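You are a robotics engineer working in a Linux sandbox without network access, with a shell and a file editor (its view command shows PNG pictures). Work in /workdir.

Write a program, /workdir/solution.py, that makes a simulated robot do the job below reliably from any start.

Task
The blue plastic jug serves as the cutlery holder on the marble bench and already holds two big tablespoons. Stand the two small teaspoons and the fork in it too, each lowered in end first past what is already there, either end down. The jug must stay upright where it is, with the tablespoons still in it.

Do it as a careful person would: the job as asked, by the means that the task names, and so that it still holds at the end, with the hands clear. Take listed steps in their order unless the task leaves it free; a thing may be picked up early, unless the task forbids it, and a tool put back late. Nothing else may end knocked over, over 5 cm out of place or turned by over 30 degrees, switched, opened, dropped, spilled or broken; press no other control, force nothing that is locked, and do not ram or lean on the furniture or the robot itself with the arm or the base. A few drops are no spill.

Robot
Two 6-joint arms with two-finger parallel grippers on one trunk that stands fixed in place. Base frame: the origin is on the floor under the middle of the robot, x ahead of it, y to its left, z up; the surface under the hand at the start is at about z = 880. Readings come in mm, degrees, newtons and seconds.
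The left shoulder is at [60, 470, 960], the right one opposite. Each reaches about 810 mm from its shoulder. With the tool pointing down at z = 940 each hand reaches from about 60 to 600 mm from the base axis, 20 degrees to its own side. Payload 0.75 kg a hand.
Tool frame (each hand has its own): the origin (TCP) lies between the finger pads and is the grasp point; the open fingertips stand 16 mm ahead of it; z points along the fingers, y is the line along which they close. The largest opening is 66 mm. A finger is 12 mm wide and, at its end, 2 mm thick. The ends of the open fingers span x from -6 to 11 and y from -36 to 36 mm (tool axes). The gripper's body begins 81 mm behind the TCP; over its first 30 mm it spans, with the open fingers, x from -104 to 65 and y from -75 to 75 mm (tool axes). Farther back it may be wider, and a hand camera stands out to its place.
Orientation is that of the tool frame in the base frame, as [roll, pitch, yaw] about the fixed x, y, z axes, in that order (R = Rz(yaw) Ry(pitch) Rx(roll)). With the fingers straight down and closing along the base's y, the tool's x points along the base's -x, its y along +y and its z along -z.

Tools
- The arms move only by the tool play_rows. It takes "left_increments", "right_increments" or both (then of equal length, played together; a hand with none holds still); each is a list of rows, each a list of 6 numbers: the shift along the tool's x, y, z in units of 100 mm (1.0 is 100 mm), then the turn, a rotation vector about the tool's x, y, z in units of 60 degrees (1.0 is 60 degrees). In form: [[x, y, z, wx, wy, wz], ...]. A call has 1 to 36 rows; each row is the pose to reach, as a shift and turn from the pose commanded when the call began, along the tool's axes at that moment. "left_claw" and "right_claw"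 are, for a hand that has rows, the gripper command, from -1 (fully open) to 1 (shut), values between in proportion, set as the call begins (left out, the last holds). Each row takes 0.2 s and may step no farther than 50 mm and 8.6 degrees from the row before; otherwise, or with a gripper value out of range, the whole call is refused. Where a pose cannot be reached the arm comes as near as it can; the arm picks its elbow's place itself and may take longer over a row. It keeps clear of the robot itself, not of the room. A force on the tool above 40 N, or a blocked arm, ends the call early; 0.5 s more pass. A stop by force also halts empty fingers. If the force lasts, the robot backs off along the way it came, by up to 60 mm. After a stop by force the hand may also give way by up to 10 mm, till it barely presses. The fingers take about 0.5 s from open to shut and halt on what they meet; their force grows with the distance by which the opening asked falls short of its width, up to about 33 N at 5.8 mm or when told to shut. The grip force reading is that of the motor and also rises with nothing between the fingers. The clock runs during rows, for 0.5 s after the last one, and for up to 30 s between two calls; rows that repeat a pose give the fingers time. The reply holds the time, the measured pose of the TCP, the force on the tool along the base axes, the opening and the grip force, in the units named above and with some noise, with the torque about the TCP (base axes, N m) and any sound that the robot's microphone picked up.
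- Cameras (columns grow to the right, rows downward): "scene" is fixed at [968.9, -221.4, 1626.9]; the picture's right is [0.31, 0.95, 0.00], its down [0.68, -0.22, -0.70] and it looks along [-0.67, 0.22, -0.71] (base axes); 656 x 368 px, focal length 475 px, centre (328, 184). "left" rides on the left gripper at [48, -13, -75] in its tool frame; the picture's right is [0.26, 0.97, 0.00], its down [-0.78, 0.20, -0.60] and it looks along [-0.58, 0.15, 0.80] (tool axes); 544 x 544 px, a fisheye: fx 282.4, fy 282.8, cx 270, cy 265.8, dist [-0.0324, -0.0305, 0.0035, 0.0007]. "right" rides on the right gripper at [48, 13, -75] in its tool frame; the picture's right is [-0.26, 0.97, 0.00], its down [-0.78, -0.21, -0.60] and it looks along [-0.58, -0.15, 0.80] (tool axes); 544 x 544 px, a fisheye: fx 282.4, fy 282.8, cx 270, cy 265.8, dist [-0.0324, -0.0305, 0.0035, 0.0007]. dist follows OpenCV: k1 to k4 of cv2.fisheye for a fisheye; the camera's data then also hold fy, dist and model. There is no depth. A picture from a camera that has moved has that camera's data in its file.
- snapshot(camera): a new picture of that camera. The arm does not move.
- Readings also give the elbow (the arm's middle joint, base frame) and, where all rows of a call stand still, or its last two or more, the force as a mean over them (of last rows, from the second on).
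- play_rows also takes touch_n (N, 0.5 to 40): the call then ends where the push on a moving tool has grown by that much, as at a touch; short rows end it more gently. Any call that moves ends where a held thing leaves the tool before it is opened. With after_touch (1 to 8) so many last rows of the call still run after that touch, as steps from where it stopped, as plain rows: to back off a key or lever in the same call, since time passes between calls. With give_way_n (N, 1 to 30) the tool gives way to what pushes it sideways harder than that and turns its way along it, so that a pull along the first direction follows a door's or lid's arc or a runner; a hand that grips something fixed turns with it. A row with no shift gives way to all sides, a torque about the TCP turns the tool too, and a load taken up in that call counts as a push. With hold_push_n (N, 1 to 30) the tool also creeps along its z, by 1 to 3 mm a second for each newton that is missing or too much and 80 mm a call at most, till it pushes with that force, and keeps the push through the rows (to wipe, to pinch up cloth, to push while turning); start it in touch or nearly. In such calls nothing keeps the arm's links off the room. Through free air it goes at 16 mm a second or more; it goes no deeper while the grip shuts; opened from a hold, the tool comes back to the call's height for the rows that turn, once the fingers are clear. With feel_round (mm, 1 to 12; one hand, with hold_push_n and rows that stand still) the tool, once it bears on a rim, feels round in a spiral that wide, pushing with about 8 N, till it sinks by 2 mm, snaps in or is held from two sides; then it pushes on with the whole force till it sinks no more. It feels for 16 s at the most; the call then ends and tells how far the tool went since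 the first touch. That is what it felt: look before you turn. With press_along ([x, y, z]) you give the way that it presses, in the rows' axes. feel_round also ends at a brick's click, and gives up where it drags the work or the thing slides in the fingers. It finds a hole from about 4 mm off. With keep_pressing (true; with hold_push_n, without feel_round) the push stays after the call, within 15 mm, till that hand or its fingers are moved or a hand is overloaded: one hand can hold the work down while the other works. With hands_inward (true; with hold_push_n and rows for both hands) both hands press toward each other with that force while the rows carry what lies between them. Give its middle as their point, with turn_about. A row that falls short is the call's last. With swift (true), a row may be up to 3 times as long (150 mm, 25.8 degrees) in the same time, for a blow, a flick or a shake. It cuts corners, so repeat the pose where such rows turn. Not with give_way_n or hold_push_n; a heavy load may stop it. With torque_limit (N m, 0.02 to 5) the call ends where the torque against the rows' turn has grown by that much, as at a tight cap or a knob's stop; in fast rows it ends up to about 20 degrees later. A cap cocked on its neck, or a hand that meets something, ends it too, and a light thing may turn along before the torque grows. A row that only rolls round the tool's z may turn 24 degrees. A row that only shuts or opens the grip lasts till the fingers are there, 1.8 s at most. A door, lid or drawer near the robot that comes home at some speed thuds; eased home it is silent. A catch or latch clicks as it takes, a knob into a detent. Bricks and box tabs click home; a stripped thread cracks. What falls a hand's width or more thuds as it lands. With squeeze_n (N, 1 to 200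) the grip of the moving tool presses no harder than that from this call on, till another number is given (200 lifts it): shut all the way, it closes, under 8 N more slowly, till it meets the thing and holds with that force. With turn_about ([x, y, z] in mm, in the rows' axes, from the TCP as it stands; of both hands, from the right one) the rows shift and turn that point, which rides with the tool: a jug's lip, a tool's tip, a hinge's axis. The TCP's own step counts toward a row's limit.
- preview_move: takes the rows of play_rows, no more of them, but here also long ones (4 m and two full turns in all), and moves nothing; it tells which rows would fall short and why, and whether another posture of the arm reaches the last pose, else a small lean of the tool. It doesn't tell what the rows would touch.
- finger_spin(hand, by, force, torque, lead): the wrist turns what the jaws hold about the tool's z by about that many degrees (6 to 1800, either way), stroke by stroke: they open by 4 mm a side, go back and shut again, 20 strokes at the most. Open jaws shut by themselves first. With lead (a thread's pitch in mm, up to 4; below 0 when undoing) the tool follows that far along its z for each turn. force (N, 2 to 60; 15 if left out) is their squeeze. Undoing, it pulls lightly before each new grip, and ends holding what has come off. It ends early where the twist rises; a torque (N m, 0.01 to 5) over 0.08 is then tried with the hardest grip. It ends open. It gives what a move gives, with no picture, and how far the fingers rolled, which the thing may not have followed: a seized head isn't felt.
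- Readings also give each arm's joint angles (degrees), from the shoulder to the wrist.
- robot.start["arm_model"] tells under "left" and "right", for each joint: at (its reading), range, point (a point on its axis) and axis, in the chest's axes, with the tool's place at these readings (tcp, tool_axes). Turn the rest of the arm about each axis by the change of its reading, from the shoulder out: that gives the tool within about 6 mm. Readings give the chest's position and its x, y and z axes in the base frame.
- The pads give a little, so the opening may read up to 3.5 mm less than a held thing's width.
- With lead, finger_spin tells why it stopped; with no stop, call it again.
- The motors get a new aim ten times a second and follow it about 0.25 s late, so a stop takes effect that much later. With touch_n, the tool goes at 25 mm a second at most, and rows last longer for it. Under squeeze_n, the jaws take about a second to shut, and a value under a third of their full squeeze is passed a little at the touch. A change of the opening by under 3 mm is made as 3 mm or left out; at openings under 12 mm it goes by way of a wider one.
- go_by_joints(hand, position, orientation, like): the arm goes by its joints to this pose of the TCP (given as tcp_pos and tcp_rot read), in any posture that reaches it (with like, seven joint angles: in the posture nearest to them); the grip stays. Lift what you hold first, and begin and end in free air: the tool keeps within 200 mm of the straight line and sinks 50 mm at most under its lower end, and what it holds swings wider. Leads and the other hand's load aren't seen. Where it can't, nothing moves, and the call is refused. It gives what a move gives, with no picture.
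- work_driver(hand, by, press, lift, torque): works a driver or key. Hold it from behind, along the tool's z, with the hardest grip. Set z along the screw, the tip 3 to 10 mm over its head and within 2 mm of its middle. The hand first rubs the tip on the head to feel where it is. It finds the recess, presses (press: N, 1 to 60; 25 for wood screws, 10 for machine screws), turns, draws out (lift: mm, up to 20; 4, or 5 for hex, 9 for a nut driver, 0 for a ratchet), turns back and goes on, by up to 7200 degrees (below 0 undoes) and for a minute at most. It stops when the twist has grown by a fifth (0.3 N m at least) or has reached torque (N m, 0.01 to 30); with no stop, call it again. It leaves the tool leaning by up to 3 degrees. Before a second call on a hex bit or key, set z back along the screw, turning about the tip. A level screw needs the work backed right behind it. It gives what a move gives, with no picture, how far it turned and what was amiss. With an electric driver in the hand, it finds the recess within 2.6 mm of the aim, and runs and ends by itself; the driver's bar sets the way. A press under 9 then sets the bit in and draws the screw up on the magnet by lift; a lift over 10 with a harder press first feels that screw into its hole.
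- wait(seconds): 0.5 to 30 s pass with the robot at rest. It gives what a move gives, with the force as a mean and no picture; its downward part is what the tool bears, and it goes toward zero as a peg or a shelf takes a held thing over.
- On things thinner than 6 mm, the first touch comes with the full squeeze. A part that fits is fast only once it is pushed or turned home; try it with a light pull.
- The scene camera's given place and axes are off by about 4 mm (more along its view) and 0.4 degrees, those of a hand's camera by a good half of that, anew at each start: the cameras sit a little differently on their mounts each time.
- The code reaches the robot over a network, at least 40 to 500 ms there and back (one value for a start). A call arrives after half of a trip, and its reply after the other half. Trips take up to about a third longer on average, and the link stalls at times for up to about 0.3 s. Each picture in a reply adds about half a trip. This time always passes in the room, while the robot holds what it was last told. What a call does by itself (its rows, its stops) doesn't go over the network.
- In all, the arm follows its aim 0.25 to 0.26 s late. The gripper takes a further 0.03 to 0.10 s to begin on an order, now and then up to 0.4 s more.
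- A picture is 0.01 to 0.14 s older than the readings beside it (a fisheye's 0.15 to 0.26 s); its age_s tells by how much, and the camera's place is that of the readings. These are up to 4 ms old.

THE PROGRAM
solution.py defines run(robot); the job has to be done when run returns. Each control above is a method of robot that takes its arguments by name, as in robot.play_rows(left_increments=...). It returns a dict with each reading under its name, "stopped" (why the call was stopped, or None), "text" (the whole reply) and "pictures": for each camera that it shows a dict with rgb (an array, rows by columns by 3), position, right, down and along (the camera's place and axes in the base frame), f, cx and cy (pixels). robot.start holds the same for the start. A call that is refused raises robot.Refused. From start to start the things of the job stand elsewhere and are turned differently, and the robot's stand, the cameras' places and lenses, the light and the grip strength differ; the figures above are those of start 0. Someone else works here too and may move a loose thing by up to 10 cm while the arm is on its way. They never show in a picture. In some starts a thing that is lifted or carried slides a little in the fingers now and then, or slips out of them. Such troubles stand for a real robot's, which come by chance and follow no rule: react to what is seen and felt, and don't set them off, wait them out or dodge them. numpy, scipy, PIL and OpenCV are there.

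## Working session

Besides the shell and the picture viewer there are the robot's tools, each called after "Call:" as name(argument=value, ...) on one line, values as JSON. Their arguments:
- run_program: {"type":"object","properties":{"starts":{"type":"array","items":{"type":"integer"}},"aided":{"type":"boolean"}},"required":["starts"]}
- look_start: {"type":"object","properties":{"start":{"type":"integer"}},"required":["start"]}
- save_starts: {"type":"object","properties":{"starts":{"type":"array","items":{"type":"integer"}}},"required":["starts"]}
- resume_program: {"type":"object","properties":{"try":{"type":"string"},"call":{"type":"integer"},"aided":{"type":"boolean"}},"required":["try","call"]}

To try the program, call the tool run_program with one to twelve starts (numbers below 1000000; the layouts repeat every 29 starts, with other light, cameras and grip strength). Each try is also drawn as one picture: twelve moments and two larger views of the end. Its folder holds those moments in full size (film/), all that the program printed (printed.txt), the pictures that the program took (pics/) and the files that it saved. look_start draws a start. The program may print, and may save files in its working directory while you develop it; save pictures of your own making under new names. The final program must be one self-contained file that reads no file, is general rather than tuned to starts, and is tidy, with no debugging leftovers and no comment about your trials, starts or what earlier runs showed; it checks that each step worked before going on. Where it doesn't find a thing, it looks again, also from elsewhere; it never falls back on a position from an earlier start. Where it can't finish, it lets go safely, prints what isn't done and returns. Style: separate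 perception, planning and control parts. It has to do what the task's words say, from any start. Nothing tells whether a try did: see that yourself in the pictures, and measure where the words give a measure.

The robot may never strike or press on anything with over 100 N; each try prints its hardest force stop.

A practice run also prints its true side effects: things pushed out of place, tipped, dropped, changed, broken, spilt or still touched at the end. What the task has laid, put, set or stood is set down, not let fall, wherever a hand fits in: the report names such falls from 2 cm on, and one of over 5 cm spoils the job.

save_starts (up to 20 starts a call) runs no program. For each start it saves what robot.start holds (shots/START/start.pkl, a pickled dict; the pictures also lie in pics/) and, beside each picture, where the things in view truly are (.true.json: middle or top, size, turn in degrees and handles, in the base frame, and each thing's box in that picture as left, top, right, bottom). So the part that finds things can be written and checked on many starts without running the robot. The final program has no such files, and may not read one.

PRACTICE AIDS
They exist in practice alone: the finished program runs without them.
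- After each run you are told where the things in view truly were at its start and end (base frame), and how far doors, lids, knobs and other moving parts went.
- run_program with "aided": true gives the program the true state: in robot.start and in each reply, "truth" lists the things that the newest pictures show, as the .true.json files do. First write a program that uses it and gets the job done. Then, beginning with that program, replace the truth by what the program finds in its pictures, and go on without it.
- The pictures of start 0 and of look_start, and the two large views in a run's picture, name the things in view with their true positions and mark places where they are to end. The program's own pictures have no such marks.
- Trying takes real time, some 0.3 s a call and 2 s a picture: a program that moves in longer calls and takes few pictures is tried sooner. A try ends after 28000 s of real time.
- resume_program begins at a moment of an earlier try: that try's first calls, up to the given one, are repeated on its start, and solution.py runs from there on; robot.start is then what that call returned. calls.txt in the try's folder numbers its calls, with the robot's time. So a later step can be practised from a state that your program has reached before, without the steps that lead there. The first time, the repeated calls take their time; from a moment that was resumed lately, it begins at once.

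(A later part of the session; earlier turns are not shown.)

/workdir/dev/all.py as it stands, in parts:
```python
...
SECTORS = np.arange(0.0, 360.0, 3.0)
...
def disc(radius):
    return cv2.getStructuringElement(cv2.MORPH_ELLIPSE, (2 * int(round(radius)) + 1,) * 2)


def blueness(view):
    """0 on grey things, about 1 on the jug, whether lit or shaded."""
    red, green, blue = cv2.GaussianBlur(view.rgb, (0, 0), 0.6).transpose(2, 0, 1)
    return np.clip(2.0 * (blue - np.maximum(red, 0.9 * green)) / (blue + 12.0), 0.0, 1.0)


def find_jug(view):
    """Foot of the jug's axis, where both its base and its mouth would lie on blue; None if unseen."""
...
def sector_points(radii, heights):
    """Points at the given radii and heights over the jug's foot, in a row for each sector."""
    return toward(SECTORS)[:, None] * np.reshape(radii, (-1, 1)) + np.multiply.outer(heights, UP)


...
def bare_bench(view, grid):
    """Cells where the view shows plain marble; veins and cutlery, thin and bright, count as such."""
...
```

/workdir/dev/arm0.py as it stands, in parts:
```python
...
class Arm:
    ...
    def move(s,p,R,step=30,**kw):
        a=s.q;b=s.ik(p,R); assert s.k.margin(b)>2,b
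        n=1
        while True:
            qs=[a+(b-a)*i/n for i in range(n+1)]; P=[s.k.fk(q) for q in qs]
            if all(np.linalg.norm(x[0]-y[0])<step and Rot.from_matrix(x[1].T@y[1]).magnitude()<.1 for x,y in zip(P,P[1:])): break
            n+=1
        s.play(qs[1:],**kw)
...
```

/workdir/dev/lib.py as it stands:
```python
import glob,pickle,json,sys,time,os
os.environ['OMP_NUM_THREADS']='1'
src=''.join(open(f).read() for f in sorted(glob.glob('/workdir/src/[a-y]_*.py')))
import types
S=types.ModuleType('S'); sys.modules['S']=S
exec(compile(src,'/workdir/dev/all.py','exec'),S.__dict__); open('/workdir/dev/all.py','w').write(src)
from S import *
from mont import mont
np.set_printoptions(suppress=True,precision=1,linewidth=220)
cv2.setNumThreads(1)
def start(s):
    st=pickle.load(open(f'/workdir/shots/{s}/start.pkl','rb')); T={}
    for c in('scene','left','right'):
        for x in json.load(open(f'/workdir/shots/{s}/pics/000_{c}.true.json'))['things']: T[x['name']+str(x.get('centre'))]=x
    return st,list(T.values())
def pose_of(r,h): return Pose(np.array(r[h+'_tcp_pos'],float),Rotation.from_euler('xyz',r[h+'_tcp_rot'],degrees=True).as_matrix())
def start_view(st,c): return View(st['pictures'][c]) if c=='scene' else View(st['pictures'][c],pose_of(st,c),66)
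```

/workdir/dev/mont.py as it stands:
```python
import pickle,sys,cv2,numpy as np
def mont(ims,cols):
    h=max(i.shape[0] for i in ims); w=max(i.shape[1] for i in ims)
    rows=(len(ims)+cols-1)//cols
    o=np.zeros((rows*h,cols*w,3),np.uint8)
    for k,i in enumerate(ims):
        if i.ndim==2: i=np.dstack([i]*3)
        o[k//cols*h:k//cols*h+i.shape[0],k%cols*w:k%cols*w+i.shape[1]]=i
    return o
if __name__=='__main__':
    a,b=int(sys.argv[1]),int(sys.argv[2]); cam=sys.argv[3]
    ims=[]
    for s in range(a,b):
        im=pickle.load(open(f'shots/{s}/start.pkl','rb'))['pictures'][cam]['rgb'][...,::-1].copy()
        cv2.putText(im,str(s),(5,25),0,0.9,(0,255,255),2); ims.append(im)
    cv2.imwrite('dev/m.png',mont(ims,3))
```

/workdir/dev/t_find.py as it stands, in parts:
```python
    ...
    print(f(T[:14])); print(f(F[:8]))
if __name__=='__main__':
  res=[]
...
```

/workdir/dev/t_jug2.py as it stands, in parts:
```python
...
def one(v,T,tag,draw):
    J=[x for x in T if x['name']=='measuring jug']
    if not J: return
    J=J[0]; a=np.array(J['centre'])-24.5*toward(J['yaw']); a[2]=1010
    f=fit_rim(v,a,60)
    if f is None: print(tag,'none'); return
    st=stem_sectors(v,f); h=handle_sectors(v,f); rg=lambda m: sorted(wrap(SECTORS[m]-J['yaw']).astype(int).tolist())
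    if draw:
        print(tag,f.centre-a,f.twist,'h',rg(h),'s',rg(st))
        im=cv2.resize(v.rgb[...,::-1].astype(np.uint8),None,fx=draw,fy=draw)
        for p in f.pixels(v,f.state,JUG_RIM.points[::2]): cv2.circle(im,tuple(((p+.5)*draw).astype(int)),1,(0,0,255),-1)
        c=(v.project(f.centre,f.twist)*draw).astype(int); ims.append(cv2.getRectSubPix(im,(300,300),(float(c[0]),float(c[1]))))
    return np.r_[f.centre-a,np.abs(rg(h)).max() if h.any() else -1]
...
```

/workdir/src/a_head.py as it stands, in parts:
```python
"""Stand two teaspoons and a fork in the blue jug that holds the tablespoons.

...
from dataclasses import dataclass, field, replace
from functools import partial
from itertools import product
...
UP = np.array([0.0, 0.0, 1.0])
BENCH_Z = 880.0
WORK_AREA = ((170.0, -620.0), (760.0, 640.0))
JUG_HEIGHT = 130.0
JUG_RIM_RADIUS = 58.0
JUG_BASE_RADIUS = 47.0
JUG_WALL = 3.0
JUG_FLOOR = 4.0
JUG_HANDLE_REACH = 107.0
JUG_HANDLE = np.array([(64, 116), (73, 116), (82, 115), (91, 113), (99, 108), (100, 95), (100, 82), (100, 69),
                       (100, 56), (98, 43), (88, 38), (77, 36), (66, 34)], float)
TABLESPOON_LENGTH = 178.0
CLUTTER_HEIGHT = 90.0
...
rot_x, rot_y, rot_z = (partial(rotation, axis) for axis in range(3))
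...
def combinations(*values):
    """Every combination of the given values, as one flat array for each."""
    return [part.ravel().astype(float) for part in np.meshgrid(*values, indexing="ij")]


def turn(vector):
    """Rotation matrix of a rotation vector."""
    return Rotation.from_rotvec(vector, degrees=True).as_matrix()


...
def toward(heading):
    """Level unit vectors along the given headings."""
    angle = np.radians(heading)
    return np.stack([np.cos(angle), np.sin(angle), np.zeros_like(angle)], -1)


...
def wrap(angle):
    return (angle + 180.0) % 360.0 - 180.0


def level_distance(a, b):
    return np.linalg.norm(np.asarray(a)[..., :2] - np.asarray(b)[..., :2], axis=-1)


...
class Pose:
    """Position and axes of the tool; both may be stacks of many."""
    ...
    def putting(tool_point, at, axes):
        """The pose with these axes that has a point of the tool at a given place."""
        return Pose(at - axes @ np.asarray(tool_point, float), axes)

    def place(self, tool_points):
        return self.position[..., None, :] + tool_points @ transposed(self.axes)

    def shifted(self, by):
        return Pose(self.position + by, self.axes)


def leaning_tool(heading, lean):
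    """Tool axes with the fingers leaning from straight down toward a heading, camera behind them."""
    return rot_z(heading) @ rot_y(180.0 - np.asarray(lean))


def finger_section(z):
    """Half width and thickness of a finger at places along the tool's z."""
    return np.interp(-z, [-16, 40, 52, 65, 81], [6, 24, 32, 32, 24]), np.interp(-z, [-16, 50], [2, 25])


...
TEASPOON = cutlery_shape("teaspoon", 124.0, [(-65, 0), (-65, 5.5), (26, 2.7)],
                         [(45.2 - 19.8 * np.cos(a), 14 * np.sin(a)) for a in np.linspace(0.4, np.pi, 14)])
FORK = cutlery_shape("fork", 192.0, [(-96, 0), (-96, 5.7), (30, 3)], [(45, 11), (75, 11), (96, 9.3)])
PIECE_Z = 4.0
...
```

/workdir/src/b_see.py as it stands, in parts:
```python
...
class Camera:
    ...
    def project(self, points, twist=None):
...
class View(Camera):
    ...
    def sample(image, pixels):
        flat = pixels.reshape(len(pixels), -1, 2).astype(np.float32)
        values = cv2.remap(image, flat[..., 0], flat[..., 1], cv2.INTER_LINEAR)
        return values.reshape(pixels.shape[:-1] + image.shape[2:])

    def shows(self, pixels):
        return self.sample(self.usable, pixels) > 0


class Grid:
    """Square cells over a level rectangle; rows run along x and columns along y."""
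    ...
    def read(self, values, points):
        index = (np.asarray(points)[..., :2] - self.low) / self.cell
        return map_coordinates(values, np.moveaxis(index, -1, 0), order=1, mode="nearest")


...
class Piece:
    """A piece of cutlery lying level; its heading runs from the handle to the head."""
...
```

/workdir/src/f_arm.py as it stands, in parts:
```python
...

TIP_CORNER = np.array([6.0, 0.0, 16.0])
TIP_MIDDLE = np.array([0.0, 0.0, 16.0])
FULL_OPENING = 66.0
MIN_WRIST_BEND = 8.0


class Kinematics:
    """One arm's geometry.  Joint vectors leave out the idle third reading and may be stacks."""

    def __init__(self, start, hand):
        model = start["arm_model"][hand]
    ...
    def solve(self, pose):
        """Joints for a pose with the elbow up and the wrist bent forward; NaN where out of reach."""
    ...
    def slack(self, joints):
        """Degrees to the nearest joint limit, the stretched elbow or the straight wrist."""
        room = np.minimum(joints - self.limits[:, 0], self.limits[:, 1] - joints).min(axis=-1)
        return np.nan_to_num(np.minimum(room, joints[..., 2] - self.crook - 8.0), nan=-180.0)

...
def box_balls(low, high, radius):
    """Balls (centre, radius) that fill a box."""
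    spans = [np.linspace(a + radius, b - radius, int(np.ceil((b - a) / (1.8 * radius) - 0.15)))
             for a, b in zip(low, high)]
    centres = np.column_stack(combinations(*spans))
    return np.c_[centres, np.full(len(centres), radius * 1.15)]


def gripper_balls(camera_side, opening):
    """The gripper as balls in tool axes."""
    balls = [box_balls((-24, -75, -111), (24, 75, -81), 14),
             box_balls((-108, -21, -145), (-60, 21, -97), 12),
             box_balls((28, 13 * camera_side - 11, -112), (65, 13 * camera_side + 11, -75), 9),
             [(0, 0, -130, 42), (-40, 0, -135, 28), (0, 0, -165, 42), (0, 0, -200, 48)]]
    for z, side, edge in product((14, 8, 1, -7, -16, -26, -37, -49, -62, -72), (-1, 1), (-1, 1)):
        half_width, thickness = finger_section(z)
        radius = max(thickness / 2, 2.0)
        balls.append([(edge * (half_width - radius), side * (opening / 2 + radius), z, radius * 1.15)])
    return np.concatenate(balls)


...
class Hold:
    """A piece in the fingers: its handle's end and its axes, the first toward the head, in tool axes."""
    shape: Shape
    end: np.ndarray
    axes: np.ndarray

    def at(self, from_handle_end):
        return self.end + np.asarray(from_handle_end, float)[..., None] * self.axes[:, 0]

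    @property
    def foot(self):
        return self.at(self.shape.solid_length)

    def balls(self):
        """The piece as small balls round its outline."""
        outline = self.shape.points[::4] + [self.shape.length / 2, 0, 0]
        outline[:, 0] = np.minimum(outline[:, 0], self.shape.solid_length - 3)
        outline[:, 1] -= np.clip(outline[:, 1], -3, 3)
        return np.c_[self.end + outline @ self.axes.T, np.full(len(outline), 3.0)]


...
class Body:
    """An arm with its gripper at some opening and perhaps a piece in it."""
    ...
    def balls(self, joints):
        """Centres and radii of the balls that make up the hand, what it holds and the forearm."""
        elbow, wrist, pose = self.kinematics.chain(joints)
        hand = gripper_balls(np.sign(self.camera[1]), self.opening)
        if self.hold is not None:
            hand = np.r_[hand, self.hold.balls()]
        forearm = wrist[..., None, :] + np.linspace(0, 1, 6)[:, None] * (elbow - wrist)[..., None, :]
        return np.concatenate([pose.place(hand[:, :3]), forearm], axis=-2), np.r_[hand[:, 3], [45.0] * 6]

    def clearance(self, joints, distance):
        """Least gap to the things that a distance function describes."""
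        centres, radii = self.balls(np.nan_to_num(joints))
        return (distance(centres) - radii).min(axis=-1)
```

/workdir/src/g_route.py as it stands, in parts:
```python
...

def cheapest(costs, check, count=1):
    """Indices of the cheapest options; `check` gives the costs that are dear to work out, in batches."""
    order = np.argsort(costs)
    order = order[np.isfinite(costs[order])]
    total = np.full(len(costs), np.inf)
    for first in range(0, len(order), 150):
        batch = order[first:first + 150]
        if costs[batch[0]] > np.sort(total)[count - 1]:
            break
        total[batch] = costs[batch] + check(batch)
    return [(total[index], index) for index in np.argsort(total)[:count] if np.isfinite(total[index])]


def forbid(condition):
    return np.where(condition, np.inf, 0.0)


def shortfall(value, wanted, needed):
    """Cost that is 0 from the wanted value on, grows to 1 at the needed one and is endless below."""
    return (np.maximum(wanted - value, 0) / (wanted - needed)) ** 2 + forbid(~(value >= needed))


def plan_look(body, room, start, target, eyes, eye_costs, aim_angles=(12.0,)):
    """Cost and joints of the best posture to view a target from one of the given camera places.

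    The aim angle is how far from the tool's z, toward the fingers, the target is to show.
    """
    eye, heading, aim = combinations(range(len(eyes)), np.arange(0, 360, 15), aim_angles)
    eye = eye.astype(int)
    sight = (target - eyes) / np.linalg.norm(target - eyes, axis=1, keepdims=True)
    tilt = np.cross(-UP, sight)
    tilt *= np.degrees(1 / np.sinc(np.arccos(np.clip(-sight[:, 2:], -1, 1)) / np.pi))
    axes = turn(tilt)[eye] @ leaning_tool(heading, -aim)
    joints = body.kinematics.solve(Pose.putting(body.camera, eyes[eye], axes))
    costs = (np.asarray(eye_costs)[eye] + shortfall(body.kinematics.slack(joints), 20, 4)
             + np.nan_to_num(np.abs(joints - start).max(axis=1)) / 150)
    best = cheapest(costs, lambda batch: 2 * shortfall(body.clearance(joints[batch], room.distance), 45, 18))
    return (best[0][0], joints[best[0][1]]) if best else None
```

```bash
cd /workdir; cat > src/d_room.py <<'EOF'


class Jug:
    """The jug as an obstacle.  Until it has been looked into, every sector counts as taken."""

    FIELD_LOW, FIELD_SHAPE, FIELD_CELL = np.array([-171.0, -171.0, 0.0]), (115, 115, 92), 3.0

    def __init__(self, foot):
        self.foot, self.added = foot, []
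        self.set_sectors(np.ones(len(SECTORS), bool), np.ones(len(SECTORS), bool))

    @property
    def rim(self):
        return self.foot + JUG_HEIGHT * UP

    def set_sectors(self, stems, handle):
        """A stem stands for a tablespoon, steep or slanting; it may hide the handle, too."""
        self.stems, self.handle = stems, handle
        outline = np.concatenate([np.linspace(a, b, 5) for a, b in zip(JUG_HANDLE, JUG_HANDLE[1:])])
        points = [sector_points(*(outline + [out, 0]).T)[stems | handle] + UP * up
                  for out in (-3, 4) for up in (-3, 4)]
        for foot_radius, across in product(np.arange(-15.0, 40.0, 8.0), np.arange(-16.0, 17.0, 4.0)):
            run = np.array([JUG_RIM_RADIUS - 5 - foot_radius, JUG_HEIGHT])
            along = np.arange(0, TABLESPOON_LENGTH, 3.0) if across == 0 else np.arange(12, 50, 3.0)
            line = [foot_radius, JUG_FLOOR] + np.outer(along, run / np.linalg.norm(run))
            points.append((sector_points(*line.T) + across * toward(SECTORS + 90)[:, None])[stems])
        points = np.concatenate([part.reshape(-1, 3) for part in points + self.added])
        free = np.ones(self.FIELD_SHAPE, bool)
        free[tuple(np.round((points - self.FIELD_LOW) / self.FIELD_CELL).astype(int).T)] = False
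        self.field = (distance_transform_edt(free) * self.FIELD_CELL - 2.0).astype(np.float32)

    def add(self, points):
        """Count in a piece that now stands in the jug, given by points over its foot."""
        self.added.append(points)
        self.set_sectors(self.stems, self.handle)

    def distance(self, points):
        offset = points - self.foot
        radius, height = np.hypot(offset[..., 0], offset[..., 1]), offset[..., 2]
        wall_height = np.clip(height, 0, JUG_HEIGHT)
        wall_radius = np.interp(wall_height, [0, JUG_HEIGHT], [JUG_BASE_RADIUS, JUG_RIM_RADIUS]) - JUG_WALL / 2
        wall = np.hypot(radius - wall_radius, height - wall_height) - JUG_WALL / 2
        index = np.moveaxis((offset - self.FIELD_LOW) / self.FIELD_CELL, -1, 0)
        return np.minimum(wall, map_coordinates(self.field, index, order=1, cval=1000.0))


class Room:
    """What is known of the bench: where it is bare, the jug, and the pieces that lie about."""

    def __init__(self):
        self.grid = Grid(*WORK_AREA, 3.0, BENCH_Z)
        self.votes = np.zeros(self.grid.points.shape[:2])
        self.jug, self.pieces = None, []
        self.front_edge = WORK_AREA[0][0]
        self.to_clutter = np.full(self.votes.shape, 1000.0)

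    def take_in(self, view):
        """Let one more view vote on where the bench is bare; where the jug's blue hides it, it has no say."""
        pixels = view.project(self.grid.points)
        hidden = view.sample(cv2.dilate((blueness(view) > 0.6).astype(np.uint8), disc(4)), pixels) > 0
        seen, bare = view.shows(pixels) & ~hidden, bare_bench(view, self.grid)
        first_view = not self.votes.any()
        self.votes += np.where(bare, 1.0, -1.0) * seen * (1.0 if view.on_hand else 0.6)
        if view.on_hand or first_view:
            self._find_front_edge(view, seen, bare)
        self.update_clutter()

    def _find_front_edge(self, view, seen, bare):
        first, columns = bare.argmax(axis=0), np.arange(bare.shape[1])
        edge = self.grid.points[first, columns]
        valid = (first > 5) & seen[first - 5, columns] & ((self.votes > 0).argmax(axis=0) > first - 25)
        if view.on_hand:
            valid &= np.abs(edge[:, 1] - view.position[1]) < 200
        if valid.sum() > 30:
            self.front_edge = np.median(edge[valid, 0])

    def update_clutter(self):
        points = self.grid.points
        known = (self.votes > 0) | (self.to_front_edge(points) < 30)
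        for piece in self.pieces:
            known |= piece.distance(points) < 35
        if self.jug is not None:
            known |= level_distance(points, self.jug.foot) < JUG_HANDLE_REACH
        self.to_clutter = distance_transform_edt(known) * self.grid.cell

    def to_front_edge(self, points):
        return points[..., 0] - self.front_edge

    def things_distance(self, points):
        over = np.maximum(points[..., 2] - BENCH_Z - CLUTTER_HEIGHT, 0)
        distance = np.hypot(self.grid.read(self.to_clutter, points), over)
        return distance if self.jug is None else np.minimum(distance, self.jug.distance(points))

    def distance(self, points):
        return np.minimum(self.things_distance(points), points[..., 2] - BENCH_Z)

    def pieces_distance(self, points, besides):
        over = np.maximum(points[..., 2] - BENCH_Z - 2 * PIECE_Z, 0)
        distance = np.full(over.shape, 1000.0)
        for piece in self.pieces:
            if piece is not besides:
                distance = np.minimum(distance, np.hypot(np.maximum(piece.distance(points) - 12, 0), over))
        return distance
EOF
cat > src/h_grasp.py <<'EOF'


def plan_bench_look(body, room, start, target):
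    """A look down on a place of the bench that the jug does not hide."""
    side, out, height = combinations(np.arange(0, 360, 45), (60, 120, 170), (235, 280))
    eyes = target + np.r_[[235 * UP, 280 * UP], toward(side) * out[:, None] + np.outer(height, UP)]
    costs = (level_distance(eyes, target) / 120) ** 2 + (eyes[:, 2] - BENCH_Z - 235) / 150
    if room.jug is not None:
        rays = target + np.linspace(0.1, 0.8, 15)[:, None, None] * (eyes - target)
        costs += 3 * shortfall(room.jug.distance(rays).min(axis=0), 50, -5)
    return plan_look(body, room, start, target, eyes, costs, (8.0, 18.0))


def plan_jug_look(body, room, start, sideways_cost):
    """A look into the jug; the cost given is that of a camera 70 mm off its axis."""
    side, out, height = combinations(np.arange(0, 360, 30), (15, 45, 75, 110, 150), (170, 200, 235, 275))
    eyes = room.jug.rim + toward(side) * out[:, None] + np.outer(height, UP)
    costs = sideways_cost * (out / 70) ** 2 + (height - 170) / 250
    return plan_look(body, room, start, room.jug.rim, eyes, costs, (8.0, 15.0))


@dataclass(frozen=True)
class Grasp:
    """A pinch by the edges, so far from the handle's end, with the tool leaning along the piece."""
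    shape: Shape
    from_end: float
    lean: float
    spin: float = 0.0

    def pose(self, centre, heading):
        """The tool's pose with the fingertips on the bench, for a piece that lies there."""
        tip = np.array([np.clip(0.4 * self.lean, -6, 6), 0.0, 16.0])
        at = centre + (self.from_end - self.shape.length / 2) * toward(heading) - PIECE_Z * UP
        return Pose.putting(tip, at, leaning_tool(heading + self.spin, self.lean))

    def hold(self):
        pose = self.pose(np.array([self.shape.length / 2, 0.0, 2.0]), 0.0)
        return Hold(self, -pose.position @ pose.axes, pose.axes.T)


def end_grasps(shape):
    """Grasps that leave the piece sticking out ahead of the fingers."""
    return [Grasp(shape, END_GRIP[shape.name], lean) for lean in (48.0, 43.0, 37.0)]


def middle_grasps(shape):
    return [Grasp(shape, 0.52 * shape.length, lean, spin) for lean in (0, 15, -15, 30, -30) for spin in (0, 180)]


def grasp_costs(body, room, grasp, centres, headings, besides):
    """For pieces lying at the given places: the cost of reach, and a function for that of clearance."""
    pose = grasp.pose(centres, headings)
    joints = np.stack([body.kinematics.solve(pose.shifted(height * UP)) for height in (-10, 55, LOOK_HEIGHT)], 1)
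    costs = (shortfall(body.kinematics.slack(joints).min(axis=1), 16, 4)
             + shortfall(room.to_front_edge(pose.position), 30, 8)
             + forbid(~(np.abs(np.diff(joints, axis=1)).max(axis=(1, 2)) < 45)))
    empty = replace(body, opening=GRASP_OPENING, hold=None)

    def clearance_costs(batch):
        low = body.kinematics.solve(pose[batch])
        things = empty.clearance(np.concatenate([low[:, None], joints[batch, 1:]], 1), room.things_distance)
        pieces = empty.clearance(low, partial(room.pieces_distance, besides=besides))
        return 2 * shortfall(things.min(axis=1), 35, 10) + 2 * shortfall(pieces, 15, 2)

    return costs, clearance_costs


def grasp_cost(body, room, grasp, piece):
    best = cheapest(*grasp_costs(body, room, grasp, piece.centre[None], np.array([piece.heading]), piece))
    return best[0] if best else np.inf


def free_spots(room, shape, besides):
    """Centres, headings and costs of places where a piece could be laid down."""
    x, y, headings = combinations(*(np.arange(low, high, 30) for low, high in zip(*WORK_AREA)),
                                  np.arange(0, 360, 15))
    centres = np.c_[x, y, np.full(len(x), BENCH_Z + PIECE_Z)]
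    spines = centres[:, None] + np.linspace(-0.5, 0.5, 5)[:, None] * shape.length * toward(headings)[:, None]
    gaps = np.min([room.things_distance(spines), room.pieces_distance(spines, besides),
                   room.to_front_edge(spines)], axis=(0, 2))
    costs = shortfall(gaps, 70, 35) + forbid(room.grid.read(room.votes, spines).min(axis=1) < 0.3)
    if room.jug is not None:
        costs += forbid(level_distance(centres, room.jug.foot) < JUG_HANDLE_REACH)
    free = np.isfinite(costs)
    return centres[free], headings[free], costs[free]


def plan_spot(room, piece, uses):
    """Cost and place of the best free spot near a piece that suits all the given (body, grasp) pairs."""
    centres, headings, costs = free_spots(room, piece.shape, piece)
    costs = costs + level_distance(centres, piece.centre) / 300 + np.abs(wrap(headings - piece.heading)) / 360
    parts = [grasp_costs(body, room, grasp, centres, headings, piece) for body, grasp in uses]
    best = cheapest(costs + 2 * sum(reach for reach, _ in parts),
                    lambda batch: sum(check(batch) for _, check in parts))
    return best and (best[0], Piece(piece.shape, centres[best[1]], headings[best[1]]))


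@dataclass
class Placing:
    """How a held piece goes into the jug: where its foot ends, over the jug's foot, and the tool's axes."""
    cost: float
    foot: np.ndarray
    axes: np.ndarray
    side: float

    def pose(self, hold, jug_foot, above=0.0):
        return Pose.putting(hold.foot, jug_foot + self.foot + above * UP, self.axes)

    def resting(self, shape):
        """Points along the piece once its top has tipped against the wall."""
        foot = np.r_[self.foot[:2], JUG_FLOOR]
        rise = min(shape.solid_length, JUG_HEIGHT)
        run = (JUG_RIM_RADIUS - 5) * toward(self.side) - foot * [1, 1, 0] + rise * UP
        along = np.linspace(0, shape.solid_length, 60)[:, None] * run / np.linalg.norm(run)
        return np.concatenate([foot + along[:count] + across * toward(self.side + 90)
                               for across, count in ((0, 60), (-9, 16), (9, 16))])


def plan_placing(body, room, hold):
    """The best way to lower the piece head first, leaning so that its top will tip to a free wall."""
    side, radius, lean, spin = combinations(np.arange(0, 360, 10), (20, 27, 32), (6, 9), (-50, -25, 0, 25, 50))
    piece_axes = turn(toward(side + 90) * lean[:, None]) @ rot_z(side + spin + 180) @ rot_y(90)
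    axes = piece_axes @ hold.axes.T
    feet = toward(side) * radius[:, None] + (JUG_FLOOR + RELEASE_GAP) * UP
    heights = np.array([0, 25, 50, 80, 115, ENTRY_HEIGHT])
    poses = Pose.putting(hold.foot, room.jug.foot + feet[:, None] + np.outer(heights, UP), axes[:, None])
    joints = body.kinematics.solve(poses)
    costs = (shortfall(body.kinematics.slack(joints).min(axis=1), 14, 3) + (spin / 45) ** 2
             + (32 - radius) / 25 + (9 - lean) / 10 + forbid(~(np.abs(np.diff(joints, axis=1)).max(axis=(1, 2)) < 40)))
    empty, piece = replace(body, opening=RELEASE_OPENING, hold=None), hold.balls()

    def clearance_costs(batch):
        hand = empty.clearance(joints[batch], room.things_distance).min(axis=1)
        load = (room.jug.distance(poses[batch].place(piece[:, :3])) - piece[:, 3]).min(axis=(1, 2))
        return 4 * shortfall(hand, 14, 1) + 3 * shortfall(load, 9, -5)

    best = cheapest(costs, clearance_costs)
    return best and Placing(best[0], feet[best[1]], axes[best[1]], side[best[1]])


@dataclass
class Move:
    """What to do next with a piece: take it this way, and lay it on a spot or, with none, put it in the jug."""
    cost: float
    hand: str
    grasp: Grasp
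    spot: Piece = None


def plan_move(bodies, room, piece, restaging_cost):
    """The best move for a piece, or None."""
    placings = {(hand, grasp): plan_placing(body, room, grasp.hold())
                for hand, body in bodies.items() for grasp in end_grasps(piece.shape)}
    placings = {key: placing.cost for key, placing in placings.items() if placing}
    moves = [Move(cost + grasp_cost(bodies[hand], room, grasp, piece), hand, grasp)
             for (hand, grasp), cost in placings.items()]
    if placings and min(move.cost for move in moves) > min(placings.values()) + restaging_cost:
        finals = {hand: grasp for hand, grasp in sorted(placings, key=placings.get, reverse=True)}
        for hand, body in bodies.items():
            takes = [(grasp_cost(body, room, grasp, piece) + (grasp.lean / 30) ** 2, grasp)
                     for grasp in middle_grasps(piece.shape)]
            for (cost, grasp), final in product(sorted(takes, key=lambda take: take[0])[:3], finals.items()):
                spot = np.isfinite(cost) and plan_spot(room, piece, [(body, grasp), (bodies[final[0]], final[1])])
                if spot:
                    moves.append(Move(cost + spot[0] + placings[final] + restaging_cost, hand, grasp, spot[1]))
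    return min((move for move in moves if np.isfinite(move.cost)), key=lambda move: move.cost, default=None)
EOF
python3 - <<'EOF'
p='/workdir/src/g_route.py'; s=open(p).read()
a=s.index('def cheapest('); b=s.index('def forbid(')
s=s[:a]+'''def cheapest(costs, check):
    """Cost and index of the best option, or None; `check` gives the part that is dear to work out."""
    order = np.argsort(costs)
    order = order[np.isfinite(costs[order])]
    total = np.full(len(costs), np.inf)
    for first in range(0, len(order), 100):
        batch = order[first:first + 100]
        if costs[batch[0]] > total.min():
            break
        total[batch] = costs[batch] + check(batch)
    return (total.min(), total.argmin()) if np.isfinite(total).any() else None


'''+s[b:]
s=s.replace("return (best[0][0], joints[best[0][1]]) if best else None","return best and (best[0], joints[best[1]])")
open(p,'w').write(s)
p='/workdir/src/f_arm.py'; s=open(p).read()
s=s.replace('''TIP_CORNER = np.array([6.0, 0.0, 16.0])
TIP_MIDDLE = np.array([0.0, 0.0, 16.0])
FULL_OPENING = 66.0
''','''FULL_OPENING = 66.0
GRASP_OPENING = 36.0
RELEASE_OPENING = 19.0
END_GRIP = {"teaspoon": 16.0, "fork": 36.0}
LOOK_HEIGHT = 125.0
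ENTRY_HEIGHT = 145.0
RELEASE_GAP = 5.0
''')
s=s.replace('''    shape: Shape
    end: np.ndarray
    axes: np.ndarray
''','''    grasp: "Grasp"
    end: np.ndarray
    axes: np.ndarray

    @property
    def shape(self):
        return self.grasp.shape
''')
s=s.replace("def gripper_balls(","@lru_cache\ndef gripper_balls(")
s=s.replace("gripper_balls(np.sign(self.camera[1]), self.opening)","gripper_balls(np.sign(self.camera[1]), round(self.opening))")
open(p,'w').write(s)
p='/workdir/src/a_head.py'; s=open(p).read()
s=s.replace("from functools import partial","from functools import lru_cache, partial")
open(p,'w').write(s)
EOF
cat > dev/t_plan.py <<'EOF'
from lib import *
def setup(s):
    st,T=start(s); v=start_view(st,'scene'); room=Room(); foot=find_jug(v); room.jug=Jug(foot)
    J=[x for x in T if x['name']=='measuring jug']
    if not J: return None
    y=J[0]['yaw']; d=wrap(SECTORS-y); room.jug.set_sectors((d>-4)&(d<30),abs(d)<4)
    room.pieces=[Piece(TEASPOON if t['name']=='teaspoon' else FORK,np.r_[t['centre'][:2],884],t['yaw']+90) for t in T if t['name'] in('teaspoon','fork')]
    room.pieces.sort(key=lambda p:p.shape.length)
    room.take_in(v)
    # stand-in for hand views
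    X=room.grid.points; cl=[t for t in T if t['name'] in('tea glass','arak glass','coffee cup')]
    if cl: room.votes[(X[...,0]<cl[0]['centre'][0]-65)&(X[...,0]>room.front_edge)]=1
    room.update_clutter()
    B={h:Body(Kinematics(st,h),np.array([48,13*(1 if h=='right' else -1),-75.])) for h in('left','right')}
    return room,B,y
if __name__=='__main__':
  for s in range(int(sys.argv[1]),int(sys.argv[2])):
    r=setup(s)
    if not r: continue
    room,B,y=r; out=f'{s:2d} e{room.front_edge:.0f}'; t0=time.time()
    for p in list(room.pieces):
        m=plan_move(B,room,p,3.0); out+=' | '+p.shape.name[0]
        if m and m.spot:
            out+=f' R({m.hand[0]}{m.cost:.1f})'; room.pieces[[q is p for q in room.pieces].index(True)]=p=m.spot; m=plan_move(B,room,p,6.0)
        if not m or m.spot: out+=' NONE'; continue
        h=m.grasp.hold(); pl=plan_placing(B[m.hand],room,h); b=replace(B[m.hand],opening=19)
        q=b.kinematics.solve(pl.pose(h,room.jug.foot))
        out+=f' {m.hand[0]}{m.grasp.lean:.0f} c{m.cost:.1f}/{pl.cost:.1f} s{wrap(pl.side-y):4.0f} r{np.hypot(*pl.foot[:2]):.0f} g{b.clearance(q,room.things_distance):.0f}'
        room.jug.add(pl.resting(p.shape)); room.pieces=[q for q in room.pieces if q is not p]
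    print(out,f'{time.time()-t0:.0f}s',flush=True)
EOF
cd dev; (python3 t_plan.py 0 15 > o1.txt 2>&1 & python3 t_plan.py 15 29 > o2.txt 2>&1; wait); cat o1.txt o2.txt
```

```text
 0 e287 | t l37 c3.1/3.1 s  78 r32 g7 | t l37 c3.4/3.4 s  78 r27 g10 | f R(r6.1) l37 c2.2/2.2 s 118 r32 g23 1s
 1 e356 | t l43 c2.6/2.5 s 107 r27 g7 | t l37 c5.2/3.7 s  77 r32 g7 | f l43 c5.3/5.3 s 167 r20 g27 1s
 2 e269 | t R(l4.9) l48 c1.6/1.6 s-160 r27 g7 | t NONE | f R(r4.5) l37 c0.9/0.9 s 150 r32 g13 1s
 3 e293 | t R(l5.7) l48 c1.2/1.2 s -74 r27 g11 | t l48 c1.9/1.9 s-134 r27 g6 | f l37 c1.4/1.4 s-114 r32 g22 1s
 4 e242 | t l48 c2.1/1.3 s 102 r27 g11 | t NONE | f r37 c0.9/0.9 s-148 r27 g15 1s
 5 e248 | t l48 c1.5/1.5 s -75 r27 g10 | t l48 c2.9/2.9 s  85 r32 g7 | f R(r4.1) l48 c0.9/0.9 s-125 r32 g26 1s
 6 e290 | t l43 c1.8/1.3 s -71 r27 g11 | t l37 c3.6/2.9 s -71 r20 g12 | f R(r4.5) l37 c0.8/0.7 s-151 r27 g23 1s
 7 e350 | t R(l4.9) l37 c1.6/1.6 s  97 r32 g7 | t R(l5.5) l37 c2.2/2.2 s  97 r27 g10 | f NONE 1s
 8 e296 | t R(l6.9) l37 c2.5/2.5 s -81 r27 g6 | t l48 c2.5/2.5 s 179 r20 g9 | f R(r5.7) r37 c2.4/2.4 s -61 r32 g24 2s
 9 e350 | t l37 c3.8/1.6 s  97 r32 g7 | t NONE | f NONE 1s
10 e269 | t l37 c1.8/1.8 s  94 r32 g7 | t R(l6.7) l37 c2.2/2.2 s  94 r27 g10 | f R(r5.8) l37 c1.8/1.3 s 164 r32 g24 1s
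11 e296 | t R(l5.3) l48 c1.2/1.2 s  98 r27 g12 | t R(l6.0) l48 c2.6/2.6 s 108 r20 g12 | f R(r7.9) l37 c1.5/1.4 s 148 r32 g22 1s
12 e341 | t l37 c2.2/2.2 s -62 r32 g7 | t l37 c2.3/2.3 s  88 r32 g7 | f R(r6.8) l37 c2.1/1.3 s -82 r27 g23 1s
13 e293 | t l37 c2.5/1.7 s  95 r32 g7 | t l43 c2.1/2.1 s  95 r27 g12 | f R(r5.0) l37 c1.0/0.9 s 145 r32 g24 1s
14 e257 | t R(l7.5) r43 c4.3/4.3 s 179 r27 g2 | t R(l8.2) r37 c4.3/4.3 s -91 r20 g5 | f R(r5.5) r37 c2.2/2.2 s 159 r27 g18 1s
15 e308 | t l37 c2.7/2.7 s -56 r32 g7 | t NONE | f R(r5.3) r37 c2.1/2.1 s-176 r27 g21 1s
16 e266 | t l37 c2.1/1.5 s -73 r27 g10 | t R(l7.9) l48 c2.5/2.5 s -83 r20 g12 | f r37 c1.6/0.5 s  97 r32 g23 1s
17 e251 | t l37 c1.8/1.8 s  94 r32 g7 | t l48 c1.6/1.6 s 174 r32 g7 | f R(r3.9) r37 c0.6/0.6 s-136 r32 g16 1s
18 e284 | t NONE | t l48 c1.2/1.2 s -74 r27 g12 | f R(r4.5) l43 c0.4/0.3 s 176 r32 g25 1s
19 e356 | t R(l4.7) l48 c1.2/1.2 s  97 r27 g12 | t R(l6.2) l48 c2.6/2.6 s 107 r20 g12 | f R(r6.5) l37 c2.2/0.9 s 167 r32 g24 2s
21 e248 | t R(l4.8) l48 c1.3/1.3 s-167 r20 g12 | t R(l4.7) l37 c1.6/1.6 s -77 r27 g10 | f r37 c2.2/2.2 s -57 r32 g24 2s
22 e302 | t l48 c1.5/1.5 s 102 r27 g10 | t R(l6.3) l48 c3.0/3.0 s 132 r27 g7 | f NONE 1s
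23 e344 | t NONE | t NONE | f NONE 1s
24 e278 | t l48 c1.4/1.4 s-164 r20 g12 | t l48 c2.9/2.9 s 166 r20 g9 | f R(r3.7) l37 c0.4/0.4 s-104 r32 g16 1s
25 e242 | t l37 c3.5/3.5 s 115 r20 g7 | t R(l10.5) l37 c4.2/4.2 s 115 r20 g7 | f R(r5.2) l37 c1.9/1.9 s-155 r27 g24 1s
26 e272 | t l48 c1.3/1.3 s  99 r27 g12 | t l43 c1.7/1.6 s -71 r27 g12 | f R(r4.6) l37 c1.2/1.2 s 149 r32 g24 1s
27 e296 | t R(l4.7) l48 c1.3/1.3 s -76 r27 g11 | t R(l7.5) l48 c2.9/2.9 s -86 r20 g9 | f R(r4.2) r37 c0.9/0.9 s 104 r32 g24 2s
28 e251 | t l37 c1.8/1.8 s  96 r32 g7 | t R(l5.2) l43 c1.9/1.9 s  96 r27 g12 | f R(r5.1) l37 c1.4/1.3 s -64 r32 g24 2s
```

```bash
cd /workdir; python3 - <<'EOF'
p='/workdir/src/h_grasp.py'; s=open(p).read()
s=s.replace('''        hand = empty.clearance(joints[batch], room.things_distance).min(axis=1)
''','''        gaps = empty.gaps(joints[batch], room.things_distance).min(axis=1)
''')
s=s.replace('''        return 4 * shortfall(hand, 14, 1) + 3 * shortfall(load, 9, -5)
''','''        return (2 * shortfall(gaps[:, :FINGERTIP_BALLS].min(axis=1), 12, 1) + 3 * shortfall(load, 9, -5)
                + 5 * shortfall(gaps[:, FINGERTIP_BALLS:].min(axis=1), 18, 2))
''')
open(p,'w').write(s)
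p='/workdir/src/f_arm.py'; s=open(p).read()
a=s.index('    """The gripper as balls'); b=s.index('@dataclass\nclass Hold')
s=s[:a]+'''    """The gripper as balls in tool axes, the fingertips first."""
    balls = []
    for z, side, edge in product((14, 8, 1, -7, -16, -26, -37, -49, -62, -72), (-1, 1), (-1, 1)):
        half_width, thickness = finger_section(z)
        radius = max(thickness / 2, 2.0)
        balls.append((edge * (half_width - radius), side * (opening / 2 + radius), z, radius * 1.15))
    return np.concatenate([balls, box_balls((-24, -75, -111), (24, 75, -81), 14),
                           box_balls((-108, -21, -145), (-60, 21, -97), 12),
                           box_balls((28, 13 * camera_side - 11, -112), (65, 13 * camera_side + 11, -75), 9),
                           [(0, 0, -130, 42), (-40, 0, -135, 28), (0, 0, -165, 42), (0, 0, -200, 48)]])


'''+s[b:]
s=s.replace('''    def clearance(self, joints, distance):
        """Least gap to the things that a distance function describes."""
        centres, radii = self.balls(np.nan_to_num(joints))
        return (distance(centres) - radii).min(axis=-1)
''','''    def gaps(self, joints, distance):
        """Each ball's gap to the things that a distance function describes."""
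        centres, radii = self.balls(np.nan_to_num(joints))
        return distance(centres) - radii

    def clearance(self, joints, distance):
        return self.gaps(joints, distance).min(axis=-1)
''')
s=s.replace("MIN_WRIST_BEND = 8.0\n","MIN_WRIST_BEND = 8.0\nFINGERTIP_BALLS = 16\n")
open(p,'w').write(s)
EOF
cd dev; cat > t_plan2.py <<'EOF'
from t_plan import *
ims=[]
for s in map(int,sys.argv[1:]):
    room,B,y=setup(s)
    im=np.clip(room.to_clutter*3,0,160).astype(np.uint8); im=np.dstack([im]*3); im[room.votes>0,1]+=60
    for p in room.pieces:
        a=((p.at([0,p.shape.length])[:,:2]-room.grid.low)/3)[:,::-1].astype(int); cv2.line(im,tuple(a[0]),tuple(a[1]),(0,0,255),1); cv2.circle(im,tuple(a[1]),4,(0,0,255),-1)
        m=plan_move(B,room,p,3.0)
        if not m:
            print(s,p.shape.name,p.centre,p.heading,{h:np.array([grasp_cost(b,room,g,p) for g in middle_grasps(p.shape)]) for h,b in B.items()},len(free_spots(room,p.shape,p)[0]))
    cv2.circle(im,tuple(((room.jug.foot[:2]-room.grid.low)/3)[::-1].astype(int)),19,(255,0,0),1); cv2.putText(im,str(s),(5,20),0,.6,(0,255,255),2)
    ims.append(im)
cv2.imwrite('m.png',mont(ims,3))
EOF
python3 t_plan2.py 2 4 7 9 15 18 22 23 14
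```

```text
2 teaspoon [520. 314. 884.] -65.0 {'left': array([inf, inf, inf, inf, inf, inf, inf, inf, inf, inf]), 'right': array([inf, inf, inf, inf, inf, inf, inf, inf, inf, inf])} 2322
4 teaspoon [469. 250. 884.] 103.0 {'left': array([inf, inf, inf, inf, inf, inf, inf, inf, inf, inf]), 'right': array([inf, inf, inf, inf, inf, inf, inf, inf, inf, inf])} 1522
7 fork [ 508. -187.  884.] -80.0 {'left': array([inf, inf, inf, inf, inf, inf, inf, inf, inf, inf]), 'right': array([inf, inf, inf, inf, inf, inf, inf, inf, inf, inf])} 1220
9 teaspoon [481. 402. 884.] 173.0 {'left': array([inf, inf, inf, inf, inf, inf, inf, inf, inf, inf]), 'right': array([inf, inf, inf, inf, inf, inf, inf, inf, inf, inf])} 2010
9 fork [522. -82. 884.] -45.0 {'left': array([inf, inf, inf, inf, inf, inf, inf, inf, inf, inf]), 'right': array([inf, inf, inf, inf, inf, inf, inf, inf, inf, inf])} 1684
15 teaspoon [520. 288. 884.] 66.0 {'left': array([inf, inf, inf, inf, inf, inf, inf, inf, inf, inf]), 'right': array([inf, inf, inf, inf, inf, inf, inf, inf, inf, inf])} 2126
18 teaspoon [379. 238. 884.] 164.0 {'left': array([inf, inf, inf, inf, inf, inf, inf, inf, inf, inf]), 'right': array([inf, inf, inf, inf, inf, inf, inf, inf, inf, inf])} 3312
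22 fork [ 404. -227.  884.] 41.0 {'left': array([inf, inf, inf, inf, inf, inf, inf, inf, inf, inf]), 'right': array([0.1, inf, 0. , inf, inf, inf, 0.1, inf, inf, 0.8])} 1224
23 teaspoon [393. 289. 884.] 81.0 {'left': array([0. , 0. , 0. , 0. , 0. , 0. , 0. , 0. , 0. , 0.5]), 'right': array([inf, inf, inf, inf, inf, inf, inf, inf, inf, inf])} 2608
23 teaspoon [462. 163. 884.] 180.0 {'left': array([1.2, 1.2, 1.4, inf, inf, 1.4, inf, inf, inf, inf]), 'right': array([inf, inf, inf, inf, inf, inf, inf, inf, inf, inf])} 2676
23 fork [ 543. -182.  884.] 112.0 {'left': array([inf, inf, inf, inf, inf, inf, inf, inf, inf, inf]), 'right': array([inf, inf, inf, inf, inf, inf, inf, inf, inf, inf])} 2028
```

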